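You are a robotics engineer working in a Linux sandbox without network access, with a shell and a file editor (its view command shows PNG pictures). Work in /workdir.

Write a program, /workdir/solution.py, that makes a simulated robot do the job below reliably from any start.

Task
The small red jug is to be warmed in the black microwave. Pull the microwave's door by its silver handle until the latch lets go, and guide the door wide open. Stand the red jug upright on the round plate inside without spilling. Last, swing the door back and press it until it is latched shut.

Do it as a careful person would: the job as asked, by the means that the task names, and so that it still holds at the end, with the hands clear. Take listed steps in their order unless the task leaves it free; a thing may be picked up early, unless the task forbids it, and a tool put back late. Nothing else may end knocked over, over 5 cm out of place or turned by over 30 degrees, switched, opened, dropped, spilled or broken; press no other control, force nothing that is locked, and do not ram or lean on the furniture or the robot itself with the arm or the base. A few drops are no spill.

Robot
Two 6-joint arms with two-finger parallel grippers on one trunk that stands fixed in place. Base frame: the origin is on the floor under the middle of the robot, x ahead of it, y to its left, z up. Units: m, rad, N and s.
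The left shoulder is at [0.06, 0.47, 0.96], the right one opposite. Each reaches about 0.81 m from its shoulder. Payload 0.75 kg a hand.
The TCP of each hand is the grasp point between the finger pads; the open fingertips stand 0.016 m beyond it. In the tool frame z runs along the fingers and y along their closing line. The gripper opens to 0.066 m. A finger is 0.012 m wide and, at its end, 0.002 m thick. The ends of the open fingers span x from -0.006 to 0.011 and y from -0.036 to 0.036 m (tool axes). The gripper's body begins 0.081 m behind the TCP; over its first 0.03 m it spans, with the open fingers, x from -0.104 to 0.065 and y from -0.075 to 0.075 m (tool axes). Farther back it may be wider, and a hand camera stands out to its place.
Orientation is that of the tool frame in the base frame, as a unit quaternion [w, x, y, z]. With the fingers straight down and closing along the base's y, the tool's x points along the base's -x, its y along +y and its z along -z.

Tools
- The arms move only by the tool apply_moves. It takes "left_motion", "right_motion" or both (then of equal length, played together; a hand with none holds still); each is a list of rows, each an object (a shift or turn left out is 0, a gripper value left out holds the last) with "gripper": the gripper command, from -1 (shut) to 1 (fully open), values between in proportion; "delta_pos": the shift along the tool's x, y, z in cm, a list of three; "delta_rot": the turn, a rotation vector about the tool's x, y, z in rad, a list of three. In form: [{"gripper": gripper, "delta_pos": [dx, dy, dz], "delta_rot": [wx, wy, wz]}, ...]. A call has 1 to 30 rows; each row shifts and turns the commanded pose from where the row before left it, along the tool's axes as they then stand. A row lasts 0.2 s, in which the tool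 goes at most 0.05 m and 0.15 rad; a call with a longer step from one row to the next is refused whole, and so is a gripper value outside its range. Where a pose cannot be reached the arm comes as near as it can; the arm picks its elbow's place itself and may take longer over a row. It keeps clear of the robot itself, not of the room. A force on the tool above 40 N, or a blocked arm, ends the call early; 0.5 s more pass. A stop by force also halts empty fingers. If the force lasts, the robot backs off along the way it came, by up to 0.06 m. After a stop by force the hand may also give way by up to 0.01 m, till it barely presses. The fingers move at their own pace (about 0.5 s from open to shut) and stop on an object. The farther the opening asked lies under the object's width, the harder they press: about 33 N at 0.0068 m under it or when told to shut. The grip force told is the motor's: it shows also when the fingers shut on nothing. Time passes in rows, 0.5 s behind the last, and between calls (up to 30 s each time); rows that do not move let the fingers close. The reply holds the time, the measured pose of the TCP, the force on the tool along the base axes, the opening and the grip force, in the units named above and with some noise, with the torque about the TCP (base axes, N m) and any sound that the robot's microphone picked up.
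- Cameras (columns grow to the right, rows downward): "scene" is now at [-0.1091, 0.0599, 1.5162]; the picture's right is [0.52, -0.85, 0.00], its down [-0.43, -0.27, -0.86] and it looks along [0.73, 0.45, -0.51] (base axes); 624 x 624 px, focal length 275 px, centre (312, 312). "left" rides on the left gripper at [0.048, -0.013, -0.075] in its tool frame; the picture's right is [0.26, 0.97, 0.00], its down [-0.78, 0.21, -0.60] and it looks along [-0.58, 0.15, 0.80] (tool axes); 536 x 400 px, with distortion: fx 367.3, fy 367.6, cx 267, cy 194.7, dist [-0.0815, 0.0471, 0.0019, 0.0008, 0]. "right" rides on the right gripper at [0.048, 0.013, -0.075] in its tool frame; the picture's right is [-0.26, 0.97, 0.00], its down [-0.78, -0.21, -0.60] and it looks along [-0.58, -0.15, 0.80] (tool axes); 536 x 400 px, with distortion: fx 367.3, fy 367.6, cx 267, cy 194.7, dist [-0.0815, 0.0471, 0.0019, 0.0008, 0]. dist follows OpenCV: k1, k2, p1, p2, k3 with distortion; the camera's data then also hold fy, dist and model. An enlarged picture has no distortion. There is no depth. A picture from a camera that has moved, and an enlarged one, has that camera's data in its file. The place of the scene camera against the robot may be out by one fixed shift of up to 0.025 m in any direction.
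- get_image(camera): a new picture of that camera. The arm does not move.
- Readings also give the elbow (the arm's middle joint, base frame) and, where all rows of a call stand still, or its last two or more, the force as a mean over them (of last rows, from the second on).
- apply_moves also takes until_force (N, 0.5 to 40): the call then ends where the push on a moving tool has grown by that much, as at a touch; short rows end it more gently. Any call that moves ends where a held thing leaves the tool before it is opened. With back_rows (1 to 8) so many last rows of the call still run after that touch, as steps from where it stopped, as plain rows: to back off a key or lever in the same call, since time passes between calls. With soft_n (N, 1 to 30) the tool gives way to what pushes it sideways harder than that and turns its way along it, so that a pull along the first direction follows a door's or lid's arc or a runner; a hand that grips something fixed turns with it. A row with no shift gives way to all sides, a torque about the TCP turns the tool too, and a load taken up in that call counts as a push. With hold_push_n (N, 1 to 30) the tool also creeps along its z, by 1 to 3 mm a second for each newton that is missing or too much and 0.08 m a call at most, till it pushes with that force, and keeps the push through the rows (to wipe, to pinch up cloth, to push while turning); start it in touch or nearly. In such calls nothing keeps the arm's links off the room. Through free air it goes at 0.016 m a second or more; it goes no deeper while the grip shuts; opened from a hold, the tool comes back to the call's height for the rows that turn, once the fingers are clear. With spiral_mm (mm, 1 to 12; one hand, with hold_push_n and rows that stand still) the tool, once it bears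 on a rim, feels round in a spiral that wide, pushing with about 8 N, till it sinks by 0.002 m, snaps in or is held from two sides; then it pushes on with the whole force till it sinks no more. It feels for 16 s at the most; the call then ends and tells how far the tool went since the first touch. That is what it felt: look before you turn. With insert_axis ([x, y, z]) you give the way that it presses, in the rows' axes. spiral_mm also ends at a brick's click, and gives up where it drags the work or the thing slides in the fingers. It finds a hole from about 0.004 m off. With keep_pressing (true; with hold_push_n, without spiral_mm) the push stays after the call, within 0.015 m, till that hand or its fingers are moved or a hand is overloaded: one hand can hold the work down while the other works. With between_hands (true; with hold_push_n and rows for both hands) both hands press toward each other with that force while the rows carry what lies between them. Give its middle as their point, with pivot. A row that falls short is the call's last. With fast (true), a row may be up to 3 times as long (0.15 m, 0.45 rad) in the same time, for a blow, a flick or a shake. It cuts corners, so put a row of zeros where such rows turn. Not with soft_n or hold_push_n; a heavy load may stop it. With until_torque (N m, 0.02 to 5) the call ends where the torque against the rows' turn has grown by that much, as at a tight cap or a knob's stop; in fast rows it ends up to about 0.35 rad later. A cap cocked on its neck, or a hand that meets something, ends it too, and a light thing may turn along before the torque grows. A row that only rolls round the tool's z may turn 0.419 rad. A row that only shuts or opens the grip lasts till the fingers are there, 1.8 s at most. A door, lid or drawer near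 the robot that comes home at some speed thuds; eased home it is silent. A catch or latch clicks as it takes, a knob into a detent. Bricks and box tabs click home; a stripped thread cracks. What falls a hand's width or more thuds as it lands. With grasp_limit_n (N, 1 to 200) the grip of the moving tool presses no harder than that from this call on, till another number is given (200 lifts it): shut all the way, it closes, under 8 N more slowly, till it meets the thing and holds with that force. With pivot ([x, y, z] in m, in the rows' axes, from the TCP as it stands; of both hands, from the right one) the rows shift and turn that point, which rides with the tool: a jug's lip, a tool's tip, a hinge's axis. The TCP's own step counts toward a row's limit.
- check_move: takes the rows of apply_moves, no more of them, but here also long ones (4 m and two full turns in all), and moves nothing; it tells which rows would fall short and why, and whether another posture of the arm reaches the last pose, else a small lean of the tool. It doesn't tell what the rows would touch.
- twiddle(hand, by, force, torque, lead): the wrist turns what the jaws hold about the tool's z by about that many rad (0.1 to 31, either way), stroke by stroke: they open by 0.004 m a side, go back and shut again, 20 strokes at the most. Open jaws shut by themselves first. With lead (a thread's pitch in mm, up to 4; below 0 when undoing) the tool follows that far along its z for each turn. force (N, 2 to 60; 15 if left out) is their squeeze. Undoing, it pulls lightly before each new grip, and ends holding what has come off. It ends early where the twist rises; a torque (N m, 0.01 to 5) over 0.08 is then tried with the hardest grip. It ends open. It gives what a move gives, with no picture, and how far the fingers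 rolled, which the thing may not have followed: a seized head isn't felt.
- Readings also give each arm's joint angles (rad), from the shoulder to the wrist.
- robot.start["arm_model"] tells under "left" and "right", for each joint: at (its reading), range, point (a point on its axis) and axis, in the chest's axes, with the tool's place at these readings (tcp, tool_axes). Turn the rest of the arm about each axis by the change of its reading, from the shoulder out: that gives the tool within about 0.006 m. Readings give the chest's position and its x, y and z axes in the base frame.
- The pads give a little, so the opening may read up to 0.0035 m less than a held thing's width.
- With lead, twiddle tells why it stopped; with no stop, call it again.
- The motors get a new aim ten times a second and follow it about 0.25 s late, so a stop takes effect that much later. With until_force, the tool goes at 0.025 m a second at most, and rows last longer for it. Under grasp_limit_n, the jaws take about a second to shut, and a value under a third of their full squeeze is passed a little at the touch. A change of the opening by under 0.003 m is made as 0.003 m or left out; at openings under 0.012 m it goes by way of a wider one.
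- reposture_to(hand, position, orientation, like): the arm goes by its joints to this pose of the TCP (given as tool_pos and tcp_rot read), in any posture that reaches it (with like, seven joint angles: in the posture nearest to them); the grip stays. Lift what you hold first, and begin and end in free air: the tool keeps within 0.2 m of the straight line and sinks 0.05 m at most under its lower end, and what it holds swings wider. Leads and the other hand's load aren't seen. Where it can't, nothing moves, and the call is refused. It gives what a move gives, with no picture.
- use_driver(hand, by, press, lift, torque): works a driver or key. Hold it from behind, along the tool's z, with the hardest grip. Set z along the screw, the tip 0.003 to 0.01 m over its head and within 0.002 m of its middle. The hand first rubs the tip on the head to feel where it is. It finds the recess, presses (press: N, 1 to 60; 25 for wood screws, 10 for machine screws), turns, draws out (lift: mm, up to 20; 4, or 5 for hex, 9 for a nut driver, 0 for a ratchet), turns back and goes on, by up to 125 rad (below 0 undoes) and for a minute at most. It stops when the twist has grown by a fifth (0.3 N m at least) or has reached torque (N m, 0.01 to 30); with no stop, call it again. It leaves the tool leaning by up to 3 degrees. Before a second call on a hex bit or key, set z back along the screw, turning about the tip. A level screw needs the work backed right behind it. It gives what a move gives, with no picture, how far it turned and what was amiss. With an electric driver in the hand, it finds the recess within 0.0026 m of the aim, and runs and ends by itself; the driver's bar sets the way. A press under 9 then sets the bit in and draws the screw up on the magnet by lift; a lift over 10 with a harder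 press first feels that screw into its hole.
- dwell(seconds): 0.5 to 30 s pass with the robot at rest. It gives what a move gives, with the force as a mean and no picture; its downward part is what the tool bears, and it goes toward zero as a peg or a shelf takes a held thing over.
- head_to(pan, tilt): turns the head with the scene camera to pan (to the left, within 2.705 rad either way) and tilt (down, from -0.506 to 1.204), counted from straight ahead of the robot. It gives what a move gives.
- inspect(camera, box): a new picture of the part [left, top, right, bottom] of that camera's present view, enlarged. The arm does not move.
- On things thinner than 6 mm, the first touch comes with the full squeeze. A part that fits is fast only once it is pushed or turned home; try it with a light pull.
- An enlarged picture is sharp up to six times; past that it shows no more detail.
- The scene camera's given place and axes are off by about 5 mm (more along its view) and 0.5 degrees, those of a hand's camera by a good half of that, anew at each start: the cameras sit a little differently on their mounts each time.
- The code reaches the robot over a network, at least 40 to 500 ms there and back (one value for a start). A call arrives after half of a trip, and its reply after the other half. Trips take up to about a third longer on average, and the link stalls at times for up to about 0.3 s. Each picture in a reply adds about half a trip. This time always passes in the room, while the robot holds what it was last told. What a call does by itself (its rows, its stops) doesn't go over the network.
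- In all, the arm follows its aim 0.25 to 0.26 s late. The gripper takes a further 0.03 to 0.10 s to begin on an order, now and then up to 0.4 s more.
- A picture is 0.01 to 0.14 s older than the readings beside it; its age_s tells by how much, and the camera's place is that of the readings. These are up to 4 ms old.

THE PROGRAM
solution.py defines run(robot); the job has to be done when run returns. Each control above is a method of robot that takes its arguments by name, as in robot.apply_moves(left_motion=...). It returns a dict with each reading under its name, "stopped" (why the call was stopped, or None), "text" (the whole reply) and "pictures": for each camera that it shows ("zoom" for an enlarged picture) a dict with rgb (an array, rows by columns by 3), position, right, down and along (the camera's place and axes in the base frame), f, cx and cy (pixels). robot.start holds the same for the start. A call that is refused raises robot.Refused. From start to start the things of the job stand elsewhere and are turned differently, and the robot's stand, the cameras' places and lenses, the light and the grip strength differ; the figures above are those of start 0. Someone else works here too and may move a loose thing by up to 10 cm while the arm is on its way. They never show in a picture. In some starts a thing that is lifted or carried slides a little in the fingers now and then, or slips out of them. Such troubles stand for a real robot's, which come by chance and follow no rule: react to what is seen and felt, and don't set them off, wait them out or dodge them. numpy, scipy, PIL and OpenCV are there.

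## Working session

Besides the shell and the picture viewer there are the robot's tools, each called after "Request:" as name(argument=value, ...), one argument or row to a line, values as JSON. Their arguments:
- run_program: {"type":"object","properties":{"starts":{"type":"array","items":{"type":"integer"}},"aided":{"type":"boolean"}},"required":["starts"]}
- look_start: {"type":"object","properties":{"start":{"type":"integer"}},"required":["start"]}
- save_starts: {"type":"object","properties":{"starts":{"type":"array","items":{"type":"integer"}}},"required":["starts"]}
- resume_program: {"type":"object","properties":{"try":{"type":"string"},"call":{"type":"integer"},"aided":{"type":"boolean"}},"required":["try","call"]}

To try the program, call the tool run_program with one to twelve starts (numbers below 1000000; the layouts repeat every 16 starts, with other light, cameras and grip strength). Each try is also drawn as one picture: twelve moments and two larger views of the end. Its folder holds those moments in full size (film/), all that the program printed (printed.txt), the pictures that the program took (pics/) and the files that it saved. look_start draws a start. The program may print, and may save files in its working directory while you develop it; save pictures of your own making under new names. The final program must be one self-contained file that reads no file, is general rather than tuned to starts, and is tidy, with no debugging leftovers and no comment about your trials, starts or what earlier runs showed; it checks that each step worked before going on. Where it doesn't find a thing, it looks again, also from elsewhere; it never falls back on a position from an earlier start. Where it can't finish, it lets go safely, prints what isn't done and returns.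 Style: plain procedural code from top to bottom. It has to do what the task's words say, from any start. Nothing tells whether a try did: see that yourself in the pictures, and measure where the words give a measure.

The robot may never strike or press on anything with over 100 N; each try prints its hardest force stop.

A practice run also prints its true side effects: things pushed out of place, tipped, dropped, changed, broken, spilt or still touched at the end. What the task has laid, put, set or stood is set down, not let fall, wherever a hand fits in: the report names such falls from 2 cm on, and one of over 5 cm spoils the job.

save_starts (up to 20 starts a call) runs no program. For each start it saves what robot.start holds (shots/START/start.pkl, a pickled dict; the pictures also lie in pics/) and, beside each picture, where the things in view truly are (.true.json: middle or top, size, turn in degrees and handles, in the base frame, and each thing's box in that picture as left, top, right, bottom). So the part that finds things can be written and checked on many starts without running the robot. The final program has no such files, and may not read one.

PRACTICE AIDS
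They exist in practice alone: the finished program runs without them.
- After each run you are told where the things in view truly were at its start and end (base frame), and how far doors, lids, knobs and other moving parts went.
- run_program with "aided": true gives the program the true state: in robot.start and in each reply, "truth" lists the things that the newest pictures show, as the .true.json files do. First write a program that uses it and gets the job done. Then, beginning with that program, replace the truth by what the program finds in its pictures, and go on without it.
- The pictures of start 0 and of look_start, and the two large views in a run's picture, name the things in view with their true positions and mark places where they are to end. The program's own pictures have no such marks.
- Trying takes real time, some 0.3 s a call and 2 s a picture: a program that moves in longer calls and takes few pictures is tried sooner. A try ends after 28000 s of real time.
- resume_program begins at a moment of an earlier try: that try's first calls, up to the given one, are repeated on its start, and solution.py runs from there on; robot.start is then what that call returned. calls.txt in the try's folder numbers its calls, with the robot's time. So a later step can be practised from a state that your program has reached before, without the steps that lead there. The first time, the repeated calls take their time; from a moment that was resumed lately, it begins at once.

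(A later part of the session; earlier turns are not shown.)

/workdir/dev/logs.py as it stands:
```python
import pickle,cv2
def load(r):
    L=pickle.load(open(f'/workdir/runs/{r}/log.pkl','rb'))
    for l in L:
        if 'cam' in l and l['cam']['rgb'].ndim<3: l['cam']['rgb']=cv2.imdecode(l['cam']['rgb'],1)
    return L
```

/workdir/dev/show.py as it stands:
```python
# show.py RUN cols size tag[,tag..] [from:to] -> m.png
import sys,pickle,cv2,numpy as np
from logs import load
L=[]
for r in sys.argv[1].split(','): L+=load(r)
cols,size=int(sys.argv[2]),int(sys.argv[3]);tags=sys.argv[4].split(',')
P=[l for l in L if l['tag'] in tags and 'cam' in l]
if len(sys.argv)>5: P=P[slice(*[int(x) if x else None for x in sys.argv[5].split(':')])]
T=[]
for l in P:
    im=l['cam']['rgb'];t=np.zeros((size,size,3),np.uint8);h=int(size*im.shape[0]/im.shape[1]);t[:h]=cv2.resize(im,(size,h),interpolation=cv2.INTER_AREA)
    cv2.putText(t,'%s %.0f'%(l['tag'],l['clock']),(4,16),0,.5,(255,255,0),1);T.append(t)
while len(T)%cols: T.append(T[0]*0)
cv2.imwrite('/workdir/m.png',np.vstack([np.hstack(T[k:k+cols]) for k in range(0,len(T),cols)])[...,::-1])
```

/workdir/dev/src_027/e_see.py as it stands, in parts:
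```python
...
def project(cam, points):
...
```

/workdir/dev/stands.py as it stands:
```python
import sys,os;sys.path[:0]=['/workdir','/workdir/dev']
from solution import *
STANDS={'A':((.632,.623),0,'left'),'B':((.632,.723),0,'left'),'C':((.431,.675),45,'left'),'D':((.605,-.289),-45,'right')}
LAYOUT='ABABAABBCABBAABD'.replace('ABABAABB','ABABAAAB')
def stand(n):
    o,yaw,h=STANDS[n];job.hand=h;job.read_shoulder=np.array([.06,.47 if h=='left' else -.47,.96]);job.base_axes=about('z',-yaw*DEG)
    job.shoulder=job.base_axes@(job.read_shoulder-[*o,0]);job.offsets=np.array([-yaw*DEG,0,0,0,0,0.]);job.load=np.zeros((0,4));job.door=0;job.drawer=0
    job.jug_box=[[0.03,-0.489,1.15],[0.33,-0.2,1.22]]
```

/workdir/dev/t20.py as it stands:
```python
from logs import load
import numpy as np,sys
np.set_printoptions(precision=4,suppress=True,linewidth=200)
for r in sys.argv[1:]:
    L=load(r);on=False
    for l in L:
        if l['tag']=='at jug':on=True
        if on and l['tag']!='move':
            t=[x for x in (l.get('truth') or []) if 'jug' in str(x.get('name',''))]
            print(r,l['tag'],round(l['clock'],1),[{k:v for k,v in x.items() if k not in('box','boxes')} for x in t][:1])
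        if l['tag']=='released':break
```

```bash
cd /workdir/dev; cut -c1-190 ../runs/032_start34/trace.txt | grep -v -E " (down|settle|jug|ahead|like) "; python3 t20.py 032_start34 | cut -c1-200 | grep -E "at jug|mouth|inside|released|turned"; python3 -c "
from logs import load
L=load('032_start34')
print([(round(l['clock']),l['w']) for l in L if l['tag']=='move' and .03<l['w'][0]<.062])"; python3 show.py 032_start34 3 500 "at jug,turned,mouth,inside,released"
```

```text
235 afresh None [ 0.0005  0.0039  0.0023 -0.0005  0.0013 -0.0016]
239 plan [ 0.0877 -0.1698  1.15  ] 21 0.6571 None (array([ 0.8945, -0.2673, -0.3584]), array([ 0.072 , -0.1694,  1.19  ]), array([ 0.7707,  0.5269, -0.3584]))
267 turned (0.0487, 28.3) [-0.0014 -0.0012  0.0005]
272 snapshot turned
278 plan [ 0.0793 -0.1684  1.15  ] 294 0.6487 [ 0.8827  0.3039 -0.3584] None
292 carry [ 0.169  -0.1936  0.912 ] [(array([-0.075 , -0.195 ,  0.9831]), array([[-0.357 ,  0.0886,  0.9299],
       [ 0.0318,  0.9961, -0.0828],
       [-0.9336,  0.    , -0.3584]]))]
309 mouth (0.0459, 29.2) [0.0016 0.0003 0.0019]
318 inside (0.0459, 28.8) [-0.0014  0.0033 -0.0016]
326 released [0.     0.0069 0.0077]
334 snapshot placed
032_start34 at jug 254.8 [{'name': 'starter culture jug', 'centre': [0.721, 0.43, 1.183], 'size': [0.098, 0.051, 0.065], 'yaw': -118.0, 'tilt': 0, 'foot_top_z': [1.15, 1.215], 'handles': [[0.701, 0.39
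032_start34 turned 266.6 [{'name': 'starter culture jug', 'centre': [0.718, 0.442, 1.183], 'size': [0.098, 0.051, 0.065], 'yaw': -68.0, 'tilt': 0, 'foot_top_z': [1.15, 1.216], 'handles': [[0.734, 0.40
032_start34 snapshot turned 272.4 [{'name': 'starter culture jug', 'centre': [0.718, 0.44, 1.183], 'size': [0.098, 0.051, 0.065], 'yaw': -65.0, 'tilt': 0, 'foot_top_z': [1.15, 1.215], 'handles': [[0.7
032_start34 at jug 290.3 [{'name': 'starter culture jug', 'centre': [0.721, 0.439, 1.183], 'size': [0.098, 0.051, 0.065], 'yaw': -60.0, 'tilt': 0, 'foot_top_z': [1.15, 1.215], 'handles': [[0.742, 0.40
032_start34 mouth 308.6 [{'name': 'starter culture jug', 'centre': [0.554, 0.413, 0.977], 'size': [0.098, 0.051, 0.065], 'yaw': -79.0, 'tilt': 11, 'foot_top_z': [0.937, 1.018], 'handles': [[0.563, 0.3
032_start34 inside 317.7 [{'name': 'starter culture jug', 'centre': [0.795, 0.415, 0.952], 'size': [0.098, 0.051, 0.065], 'yaw': -77.0, 'tilt': 12, 'foot_top_z': [0.912, 0.993], 'handles': [[0.805, 0.
032_start34 released 326.4 [{'name': 'starter culture jug', 'centre': [0.799, 0.412, 0.945], 'size': [0.098, 0.051, 0.065], 'yaw': -50.0, 'tilt': 0, 'foot_top_z': [0.912, 0.977], 'handles': [[0.826, 0
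[(257, (0.0487, 29.0)), (263, (0.0487, 28.7)), (265, (0.0487, 28.9)), (266, (0.0487, 29.2)), (267, (0.0487, 28.3)), (268, (0.0487, 29.3)), (292, (0.0454, 29.0)), (296, (0.0459, 28.7)), (303, (0.0459, 29.4)), (306, (0.0459, 28.8)), (308, (0.0459, 29.3)), (309, (0.0459, 29.2)), (316, (0.0459, 29.3)), (318, (0.0459, 28.8)), (319, (0.0459, 29.0)), (320, (0.0459, 29.1)), (321, (0.0459, 29.2)), (322, (0.0459, 29.1)), (323, (0.0459, 29.3)), (324, (0.0459, 28.9)), (325, (0.0459, 29.2))]
```

View /workdir/m.png

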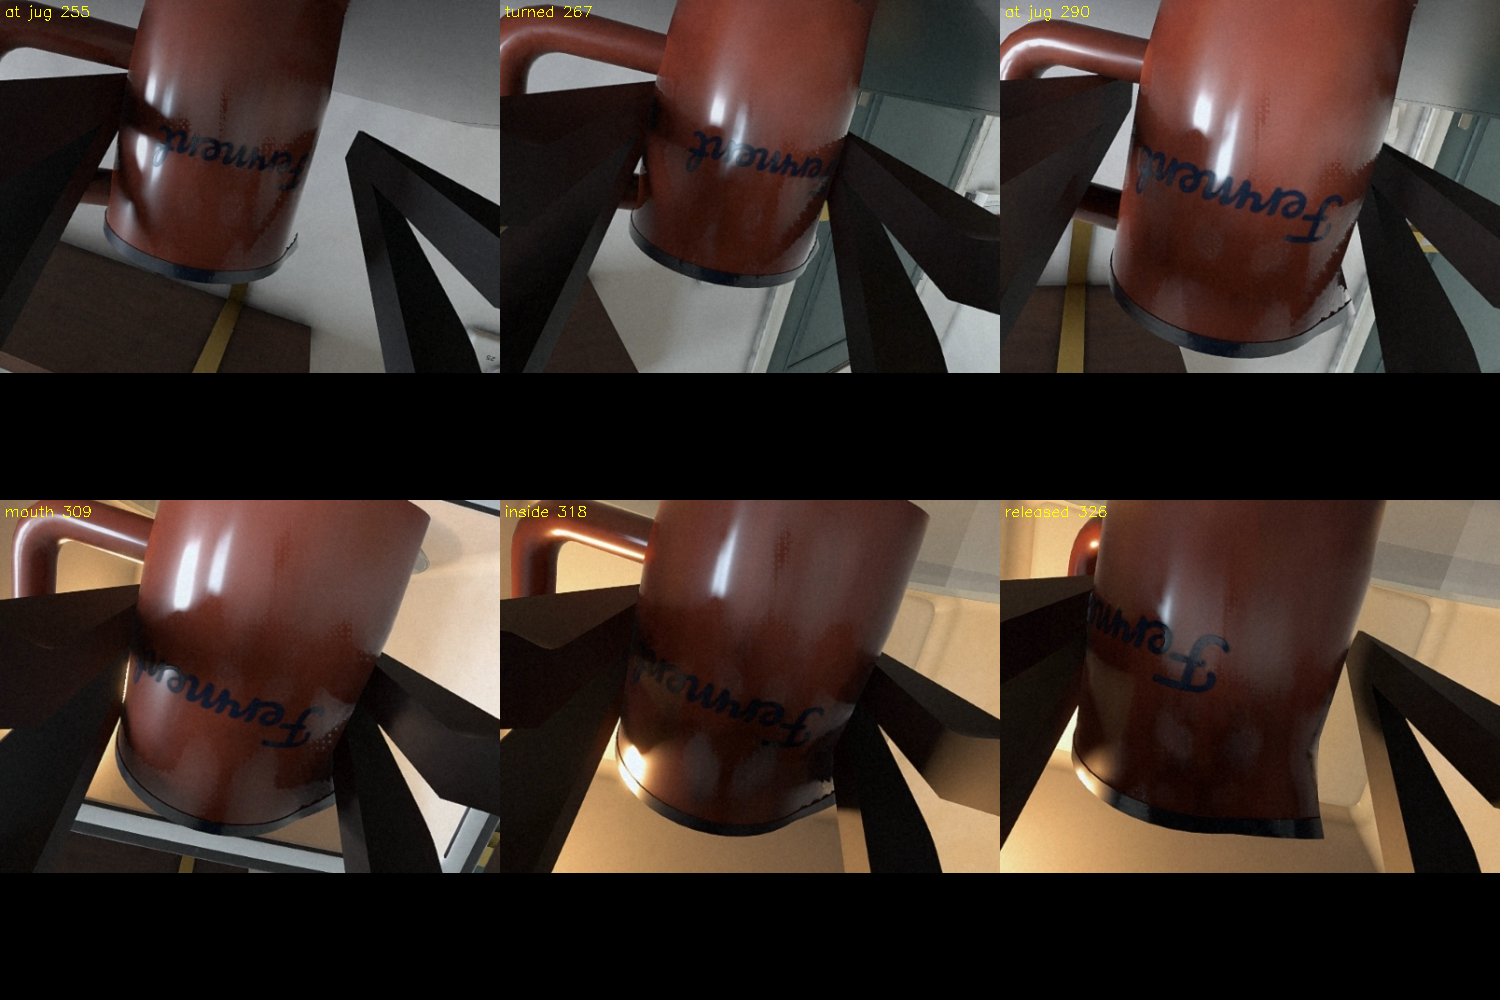

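```bash
cd /workdir/dev; grep -E " (jug|ahead|like) " ../runs/032_start34/trace.txt | cut -c1-150; python3 show.py 032_start34 4 400 "jug,ahead,like" 0:8
```

```text
235 jug [ 0.0877 -0.1698  1.15  ] True
239 ahead [-0.0036  0.      0.    ]
242 like 0.7348
250 like 0.691
255 at jug [0.0006 0.0006 0.0007]
272 jug None False
275 jug [ 0.0793 -0.1684  1.15  ] True
278 ahead [-0.0024  0.      0.    ]
281 like 0.8673
286 like 0.7555
290 at jug [ 0.0014 -0.0002  0.0006]
330 ahead [-0.0072 -0.0076  0.    ]
```

View /workdir/m.png

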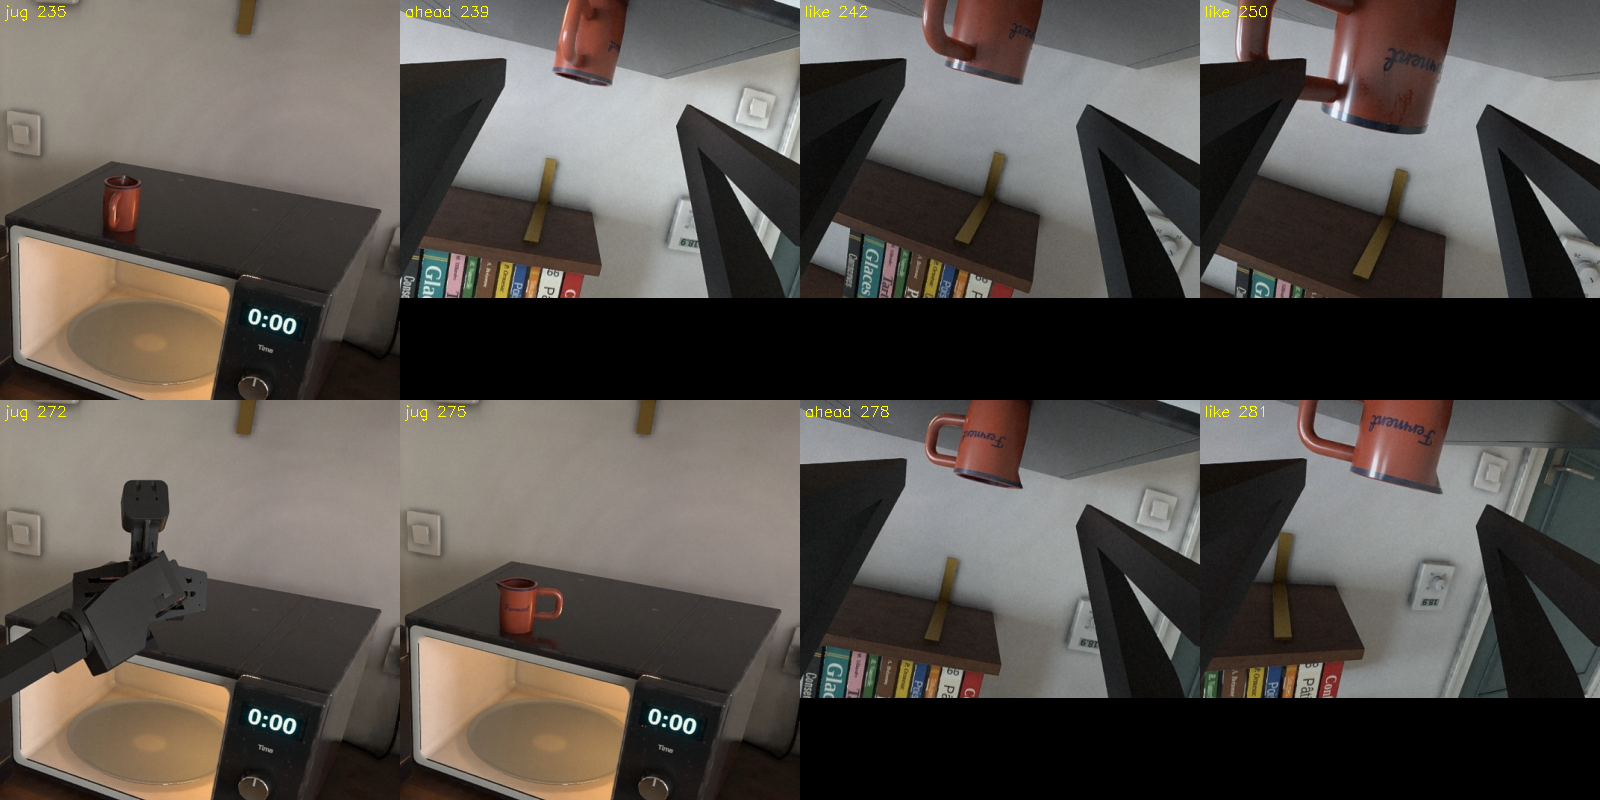

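```bash
cd /workdir/dev; python3 show.py 027_start59,027_start58,027_start51 4 400 "spoon,spoon gripped,carried" ; grep -E "spoon|carried|cut" ../runs/027_start59/trace.txt ../runs/027_start58/trace.txt ../runs/027_start51/trace.txt | cut -d/ -f3- | cut -c1-150; python3 -c "
from logs import load
L=load('027_start58')
for l in L:
    if l['tag']=='spoon gripped':
        for t in l['truth'] or []:
            if 'spoon' in t['name'] or 'drawer' in t['name']: print({k:v for k,v in t.items() if 'box' not in k})
        break"
```

```text
027_start59/trace.txt:87 cut stopped in row 13 (left hand): the force on the tool passed its limit at 40 N (the readings are from after the stop); the
027_start59/trace.txt:89 cut stopped in row 5 (left hand): the force on the tool passed its limit at 40 N (the readings are from after the stop); the 
027_start59/trace.txt:118 spoon 0.5744799 [-0.2318 -0.2509  0.695 ] 1.5
027_start59/trace.txt:127 spoon gripped (0.0086, 33.6) [0.0042 0.0045 0.0024]
027_start59/trace.txt:129 cut stopped in row 6 (left hand): the held thing left the tool; the commanded pose is now the measured one ['stops so far: 2
027_start59/trace.txt:131 spoon lifted (0.0, 26.1)
027_start59/trace.txt:138 spoon 0.45284694 [-0.2408 -0.2506  0.695 ] 3
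027_start59/trace.txt:148 spoon gripped (0.0087, 33.5) [0.0047 0.0036 0.0025]
027_start59/trace.txt:150 spoon lifted (0.0087, 33.4)
027_start59/trace.txt:156 cut stopped in row 20 (left hand): the held thing left the tool; the commanded pose is now the measured one ['stops so far: 
027_start59/trace.txt:165 carried (0.0, 25.2)
027_start59/trace.txt:178 FAILED standing the jug on the plate and latching the door the spoon didn't get to its place
027_start58/trace.txt:95 spoon 0.6469504 [-0.2345 -0.2502  0.695 ] 1.5
027_start58/trace.txt:106 spoon gripped (0.009, 26.6) [ 0.0014 -0.      0.0003]
027_start58/trace.txt:108 spoon lifted (0.009, 26.3)
027_start58/trace.txt:120 carried (0.009, 26.0)
027_start58/trace.txt:135 spoon 0.84126604 [-0.1192 -0.4747  0.86  ] -26
027_start58/trace.txt:146 spoon gripped (0.0118, 25.9) [ 0.0004  0.0001 -0.0011]
027_start58/trace.txt:148 spoon lifted (0.0118, 25.8)
027_start58/trace.txt:275 spoon 0.84326935 [-0.1223 -0.474   0.86  ] -26
027_start58/trace.txt:283 spoon gripped (0.0088, 26.3) [ 0.0024 -0.0027  0.0005]
027_start58/trace.txt:286 cut stopped in row 9 (left hand): the held thing left the tool; the commanded pose is now the measured one ['stopped in row 
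027_start58/trace.txt:288 spoon lifted (0.0, 20.2)
027_start58/trace.txt:293 spoon 0.80133414 [-0.1285 -0.4709  0.86  ] -26
027_start58/trace.txt:303 spoon gripped (0.009, 25.9) [0.0037 0.0032 0.0006]
027_start58/trace.txt:305 spoon lifted (0.0088, 25.9)
027_start58/trace.txt:320 carried (0.0088, 26.2)
027_start51/trace.txt:104 spoon 0.6820348 [-0.2299 -0.2503  0.695 ] 1.5
027_start51/trace.txt:115 spoon gripped (0.009, 24.2) [0.0024 0.0014 0.0023]
027_start51/trace.txt:118 spoon lifted (0.0087, 23.9)
027_start51/trace.txt:124 cut stopped in row 23 (left hand): the held thing left the tool; the commanded pose is now the measured one ['stopped in row
027_start51/trace.txt:134 carried (0.0, 19.2)
027_start51/trace.txt:149 FAILED standing the jug on the plate and latching the door the spoon didn't get to its place
{'name': 'first sideboard drawer', 'centre': [0.514, 0.49, 0.721], 'handles': [[0.313, 0.49, 0.745]], 'moves': 'slides', 'axis': [-1.0, 0.0, 0.0], 'now': 0.2346, 'shut_open': [0.0, 0.32]}
{'name': 'spoon', 'centre': [0.496, 0.473, 0.699], 'size': [0.194, 0.039, 0.007], 'yaw': 1.0, 'tilt': 0, 'foot_top_z': [0.695, 0.702]}
{'name': 'spoon', 'centre': [0.495, 0.426, 0.698], 'size': [0.194, 0.039, 0.007], 'yaw': 0.0, 'tilt': 0, 'foot_top_z': [0.695, 0.702]}
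{'name': 'spoon', 'centre': [0.494, 0.376, 0.698], 'size': [0.194, 0.039, 0.007], 'yaw': -1.0, 'tilt': 0, 'foot_top_z': [0.695, 0.702]}
{'name': 'spoon', 'centre': [0.496, 0.329, 0.698], 'size': [0.194, 0.039, 0.007], 'yaw': 1.0, 'tilt': 0, 'foot_top_z': [0.695, 0.702]}
```

View /workdir/m.png

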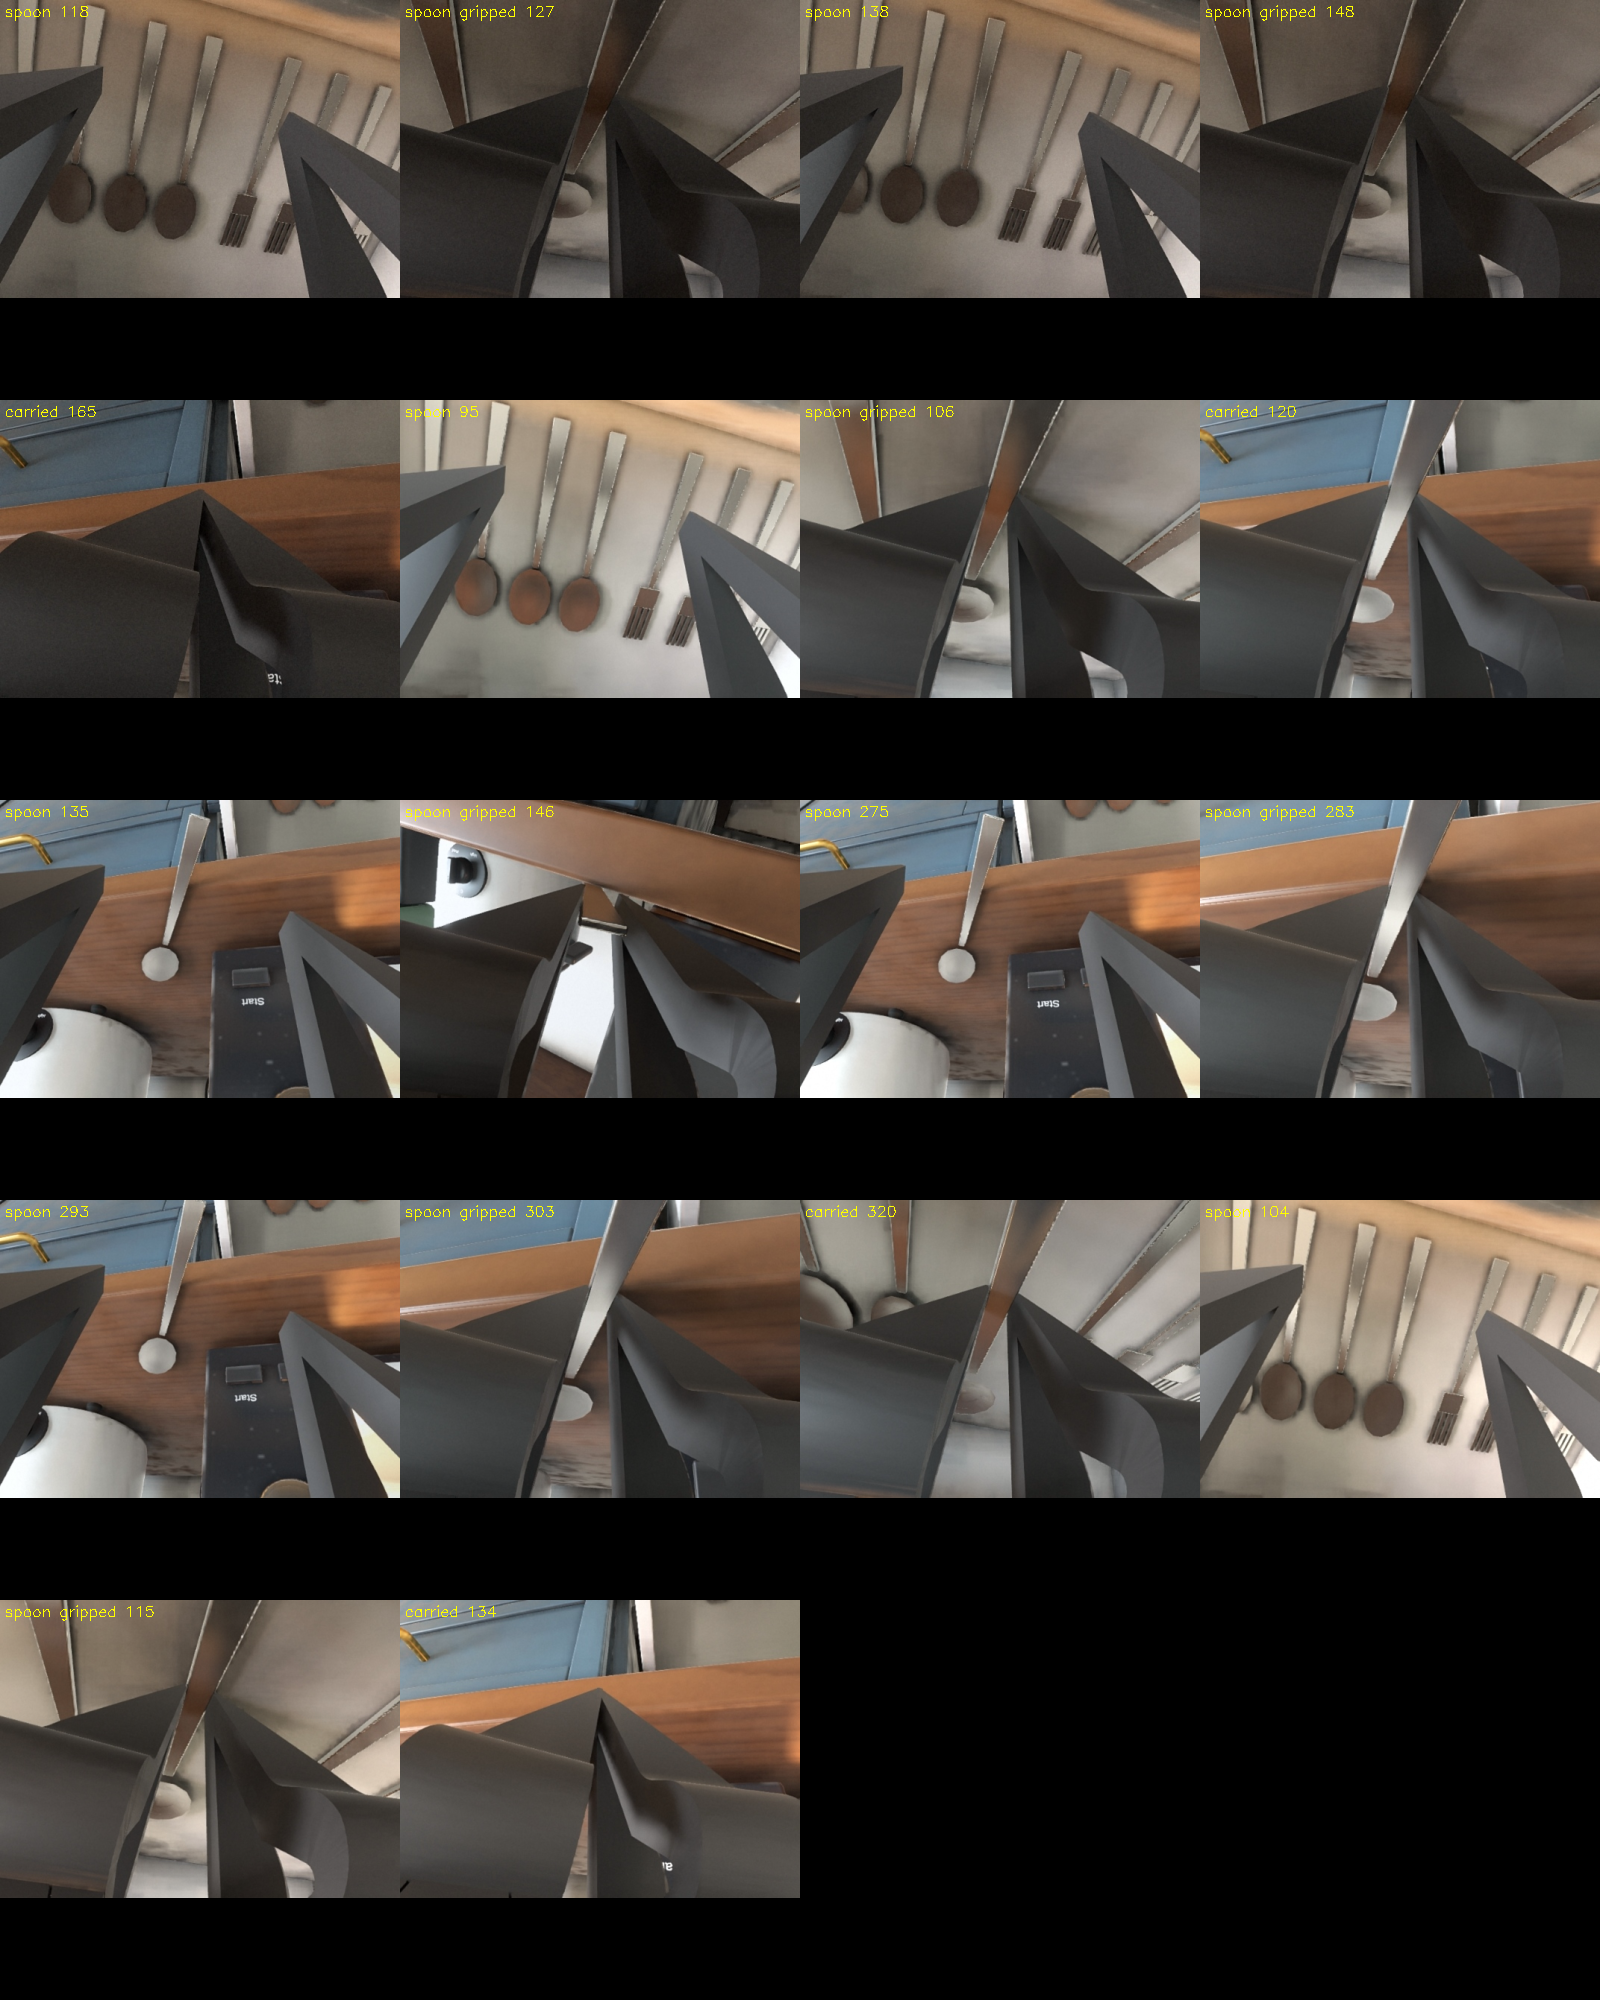

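```bash
cd /workdir/dev; cat > t28.py <<'E'
from logs import load
import numpy as np,sys
for r in sys.argv[1:]:
    L=load(r);out=[]
    for l in L:
        if l['tag'] in('spoon lifted','carried','lane','swept','laid','stroke'):
            t=[x for x in (l.get('truth') or []) if 'spoon' in x['name'] and x['centre'][2]>.715]
            if l['tag']=='stroke': out.append('stroke '+' '.join('%.3f'%v for v in l['shown'][:5]))
            else: out.append('%s %s'%(l['tag'][:7],t and (t[0]['tilt'],t[0]['foot_top_z'])))
    print(r,'; '.join(out))
E
python3 t28.py 027_start34 027_start41 027_start48 027_start37 027_start44 027_start58 027_start62 027_start54 027_start55; python3 show.py 027_start37,027_start44,027_start41 4 400 "lane,swept"
```

```text
027_start34 spoon l (1, [0.729, 0.738]); carried (1, [0.897, 0.907]); spoon l (1, [0.895, 0.905]); stroke 0.806 0.805 0.660 1.000 20.611; lane (14, [1.139, 1.194]); swept (9, [1.148, 1.184]); laid (2, [0.857, 0.872]); spoon l (1, [0.899, 0.91]); carried (3, [0.73, 0.746])
027_start41 spoon l (1, [0.728, 0.737]); carried (1, [0.895, 0.905]); spoon l (1, [0.897, 0.905]); stroke 0.829 0.806 0.665 1.000 22.643; lane (5, [1.165, 1.189]); swept (6, [1.148, 1.175]); laid (2, [0.858, 0.871]); spoon l (1, [0.909, 0.919]); carried (8, [0.724, 0.759])
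027_start48 spoon l (0, [0.731, 0.739]); carried (0, [0.898, 0.905]); spoon l (3, [0.9, 0.915]); stroke 0.792 0.798 0.660 1.000 19.028; lane (9, [1.161, 1.199]); swept (11, [1.147, 1.192]); laid (1, [0.859, 0.869]); spoon l (1, [0.9, 0.909]); carried []
027_start37 spoon l (1, [0.732, 0.74]); carried (1, [0.894, 0.904]); spoon l (0, [0.899, 0.907]); stroke 0.842 0.807 0.660 1.000 24.893; lane (18, [1.135, 1.202]); swept (12, [1.147, 1.194]); stroke 0.873 0.807 0.720 1.000 19.494; lane (12, [1.155, 1.202]); swept (9, [1.153, 1.192]); laid (1, [0.86, 0.869]); spoon l (0, [0.898, 0.905]); carried (7, [0.725, 0.756])
027_start44 spoon l (1, [0.731, 0.741]); carried (1, [0.894, 0.905]); spoon l (0, [0.9, 0.909]); stroke 0.855 0.809 0.680 1.000 23.385; lane (6, [1.182, 1.21]); swept (10, [1.149, 1.189]); stroke 0.876 0.809 0.745 1.000 16.367; lane (9, [1.161, 1.198]); swept (2, [1.177, 1.191]); stroke 0.890 0.809 0.760 -1.000 15.805; lane (3, [1.177, 1.194]); swept (4, [1.164, 1.183]); stroke 0.915 0.809 0.775 1.000 16.450; lane (4, [1.174, 1.195]); swept (4, [1.167, 1.186]); laid (11, [0.848, 0.891]); spoon l (2, [0.881, 0.894]); carried (1, [0.732, 0.741])
027_start58 spoon l (0, [0.731, 0.738]); carried (1, [0.895, 0.905]); spoon l (0, [0.898, 0.906]); stroke 0.799 0.805 0.660 1.000 19.800; lane (18, [1.111, 1.178]); swept (6, [1.148, 1.176]); laid (1, [0.859, 0.869]); spoon l (0, [0.86, 0.867]); spoon l (0, [0.903, 0.91]); carried (3, [0.734, 0.751])
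027_start62 spoon l (1, [0.732, 0.741]); carried (1, [0.896, 0.906]); spoon l (0, [0.899, 0.907]); stroke 0.816 0.808 0.660 1.000 21.815; lane (9, [1.16, 1.196]); swept (11, [1.147, 1.191]); stroke 0.799 0.805 0.675 1.000 17.628; lane (11, [1.152, 1.196]); swept (10, [1.147, 1.187]); laid (6, [0.856, 0.885]); spoon l (0, [0.893, 0.9]); carried (0, [0.737, 0.744])
027_start54 spoon l (0, [0.731, 0.739]); carried (1, [0.894, 0.903]); spoon l (0, [0.895, 0.902]); stroke 0.766 0.772 0.660 1.000 15.671; lane (8, [1.163, 1.196]); swept (8, [1.158, 1.19]); laid (1, [0.859, 0.868]); spoon l (1, [0.899, 0.907]); carried (1, [0.738, 0.746])
027_start55 spoon l (0, [0.733, 0.74]); carried (1, [0.897, 0.906]); spoon l (0, [0.899, 0.907]); stroke 0.725 0.731 0.660 1.000 10.184; lane (9, [1.16, 1.196]); swept (10, [1.15, 1.19]); laid (0, [0.86, 0.868]); spoon l (1, [0.904, 0.915]); carried (1, [0.736, 0.745])
```

View /workdir/m.png

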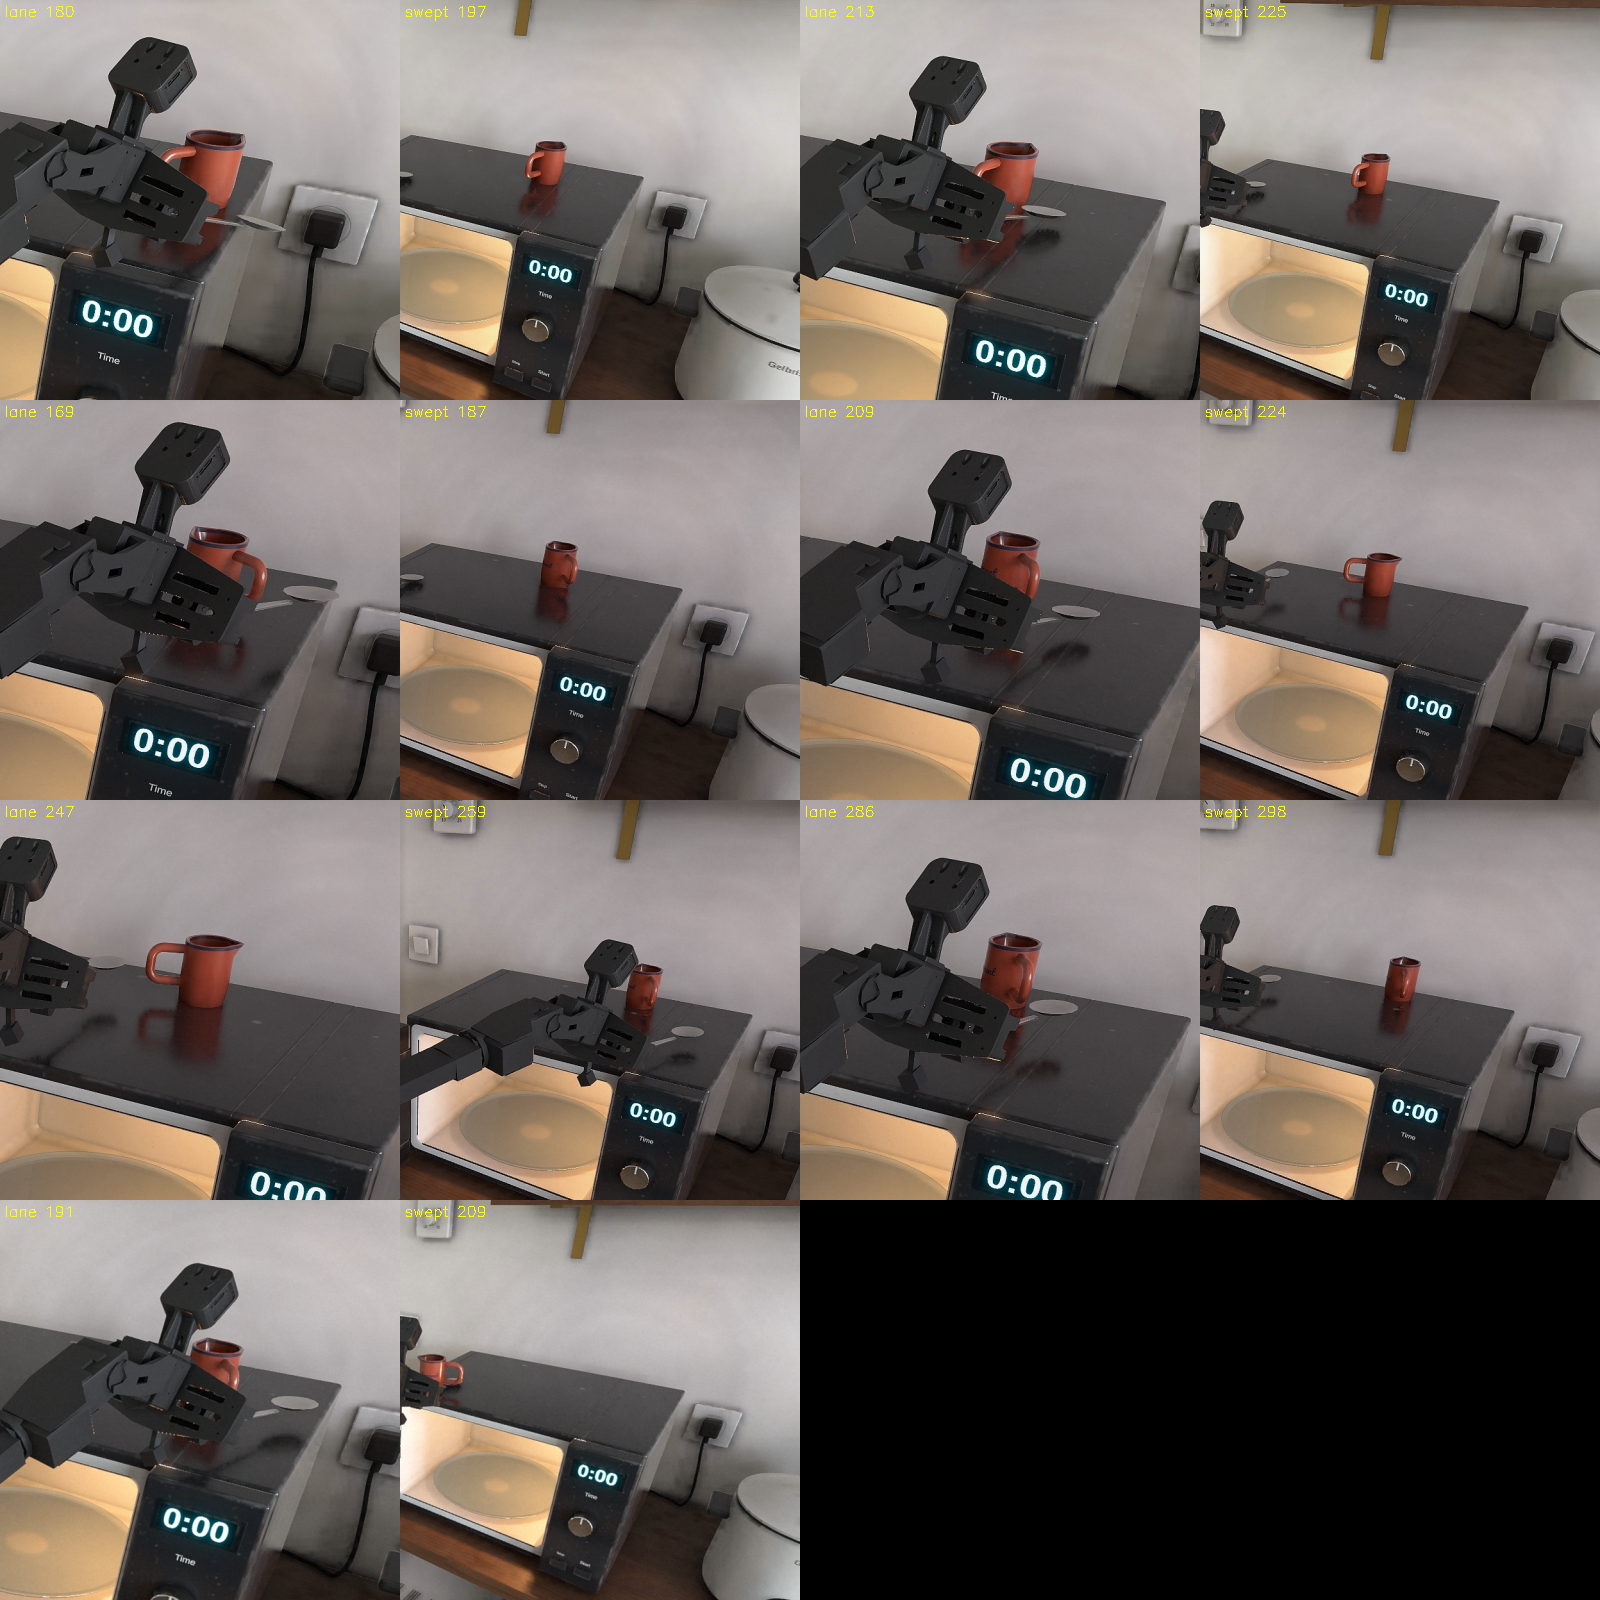

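```bash
cd /workdir/dev; cat > t29.py <<'E'
from logs import load
from stands import *
L=load('027_start58');l=[l for l in L if l['tag']=='spoon'][0];cam=l['cam'];im=cv2.resize(cam['rgb'],None,fx=2,fy=2)
for x,z,c in((-.2346-.02,.695,(255,0,0)),(-.2346-.03,.695,(0,255,0)),(-.2346-.04,.695,(0,0,255))):
    p=project(cam,np.array([[x,y,z] for y in np.linspace(-.3,-.1,9)]))*2
    for q in p: cv2.circle(im,q.astype(int),3,c,-1)
print(cam['position'])
cv2.imwrite('../m.png',im[...,::-1])
E
python3 t29.py; ls ../runs/027_start58/film ../runs/027_start58/pics | head -60
```

```text
[-0.2141 -0.2803  0.9333]
../runs/027_start58/film:
00_0s.png
01_23s.png
02_42s.png
03_78s.png
04_97s.png
05_123s.png
06_146s.png
07_190s.png
08_226s.png
09_283s.png
10_337s.png
11_394s.png

../runs/027_start58/pics:
000_left.json
000_left.png
000_right.json
000_right.png
000_scene.json
000_scene.png
007_scene.json
007_scene.png
008_zoom.json
008_zoom.png
012_left.json
012_left.png
014_left.json
014_left.png
016_left.json
016_left.png
019_left.json
019_left.png
021_left.json
021_left.png
024_left.json
024_left.png
026_left.json
026_left.png
040_zoom.json
040_zoom.png
044_left.json
044_left.png
045_zoom.json
045_zoom.png
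063_zoom.json
063_zoom.png
065_left.json
065_left.png
077_left.json
077_left.png
080_left.json
080_left.png
084_left.json
084_left.png
100_left.json
100_left.png
111_left.json
111_left.png
113_left.json
```

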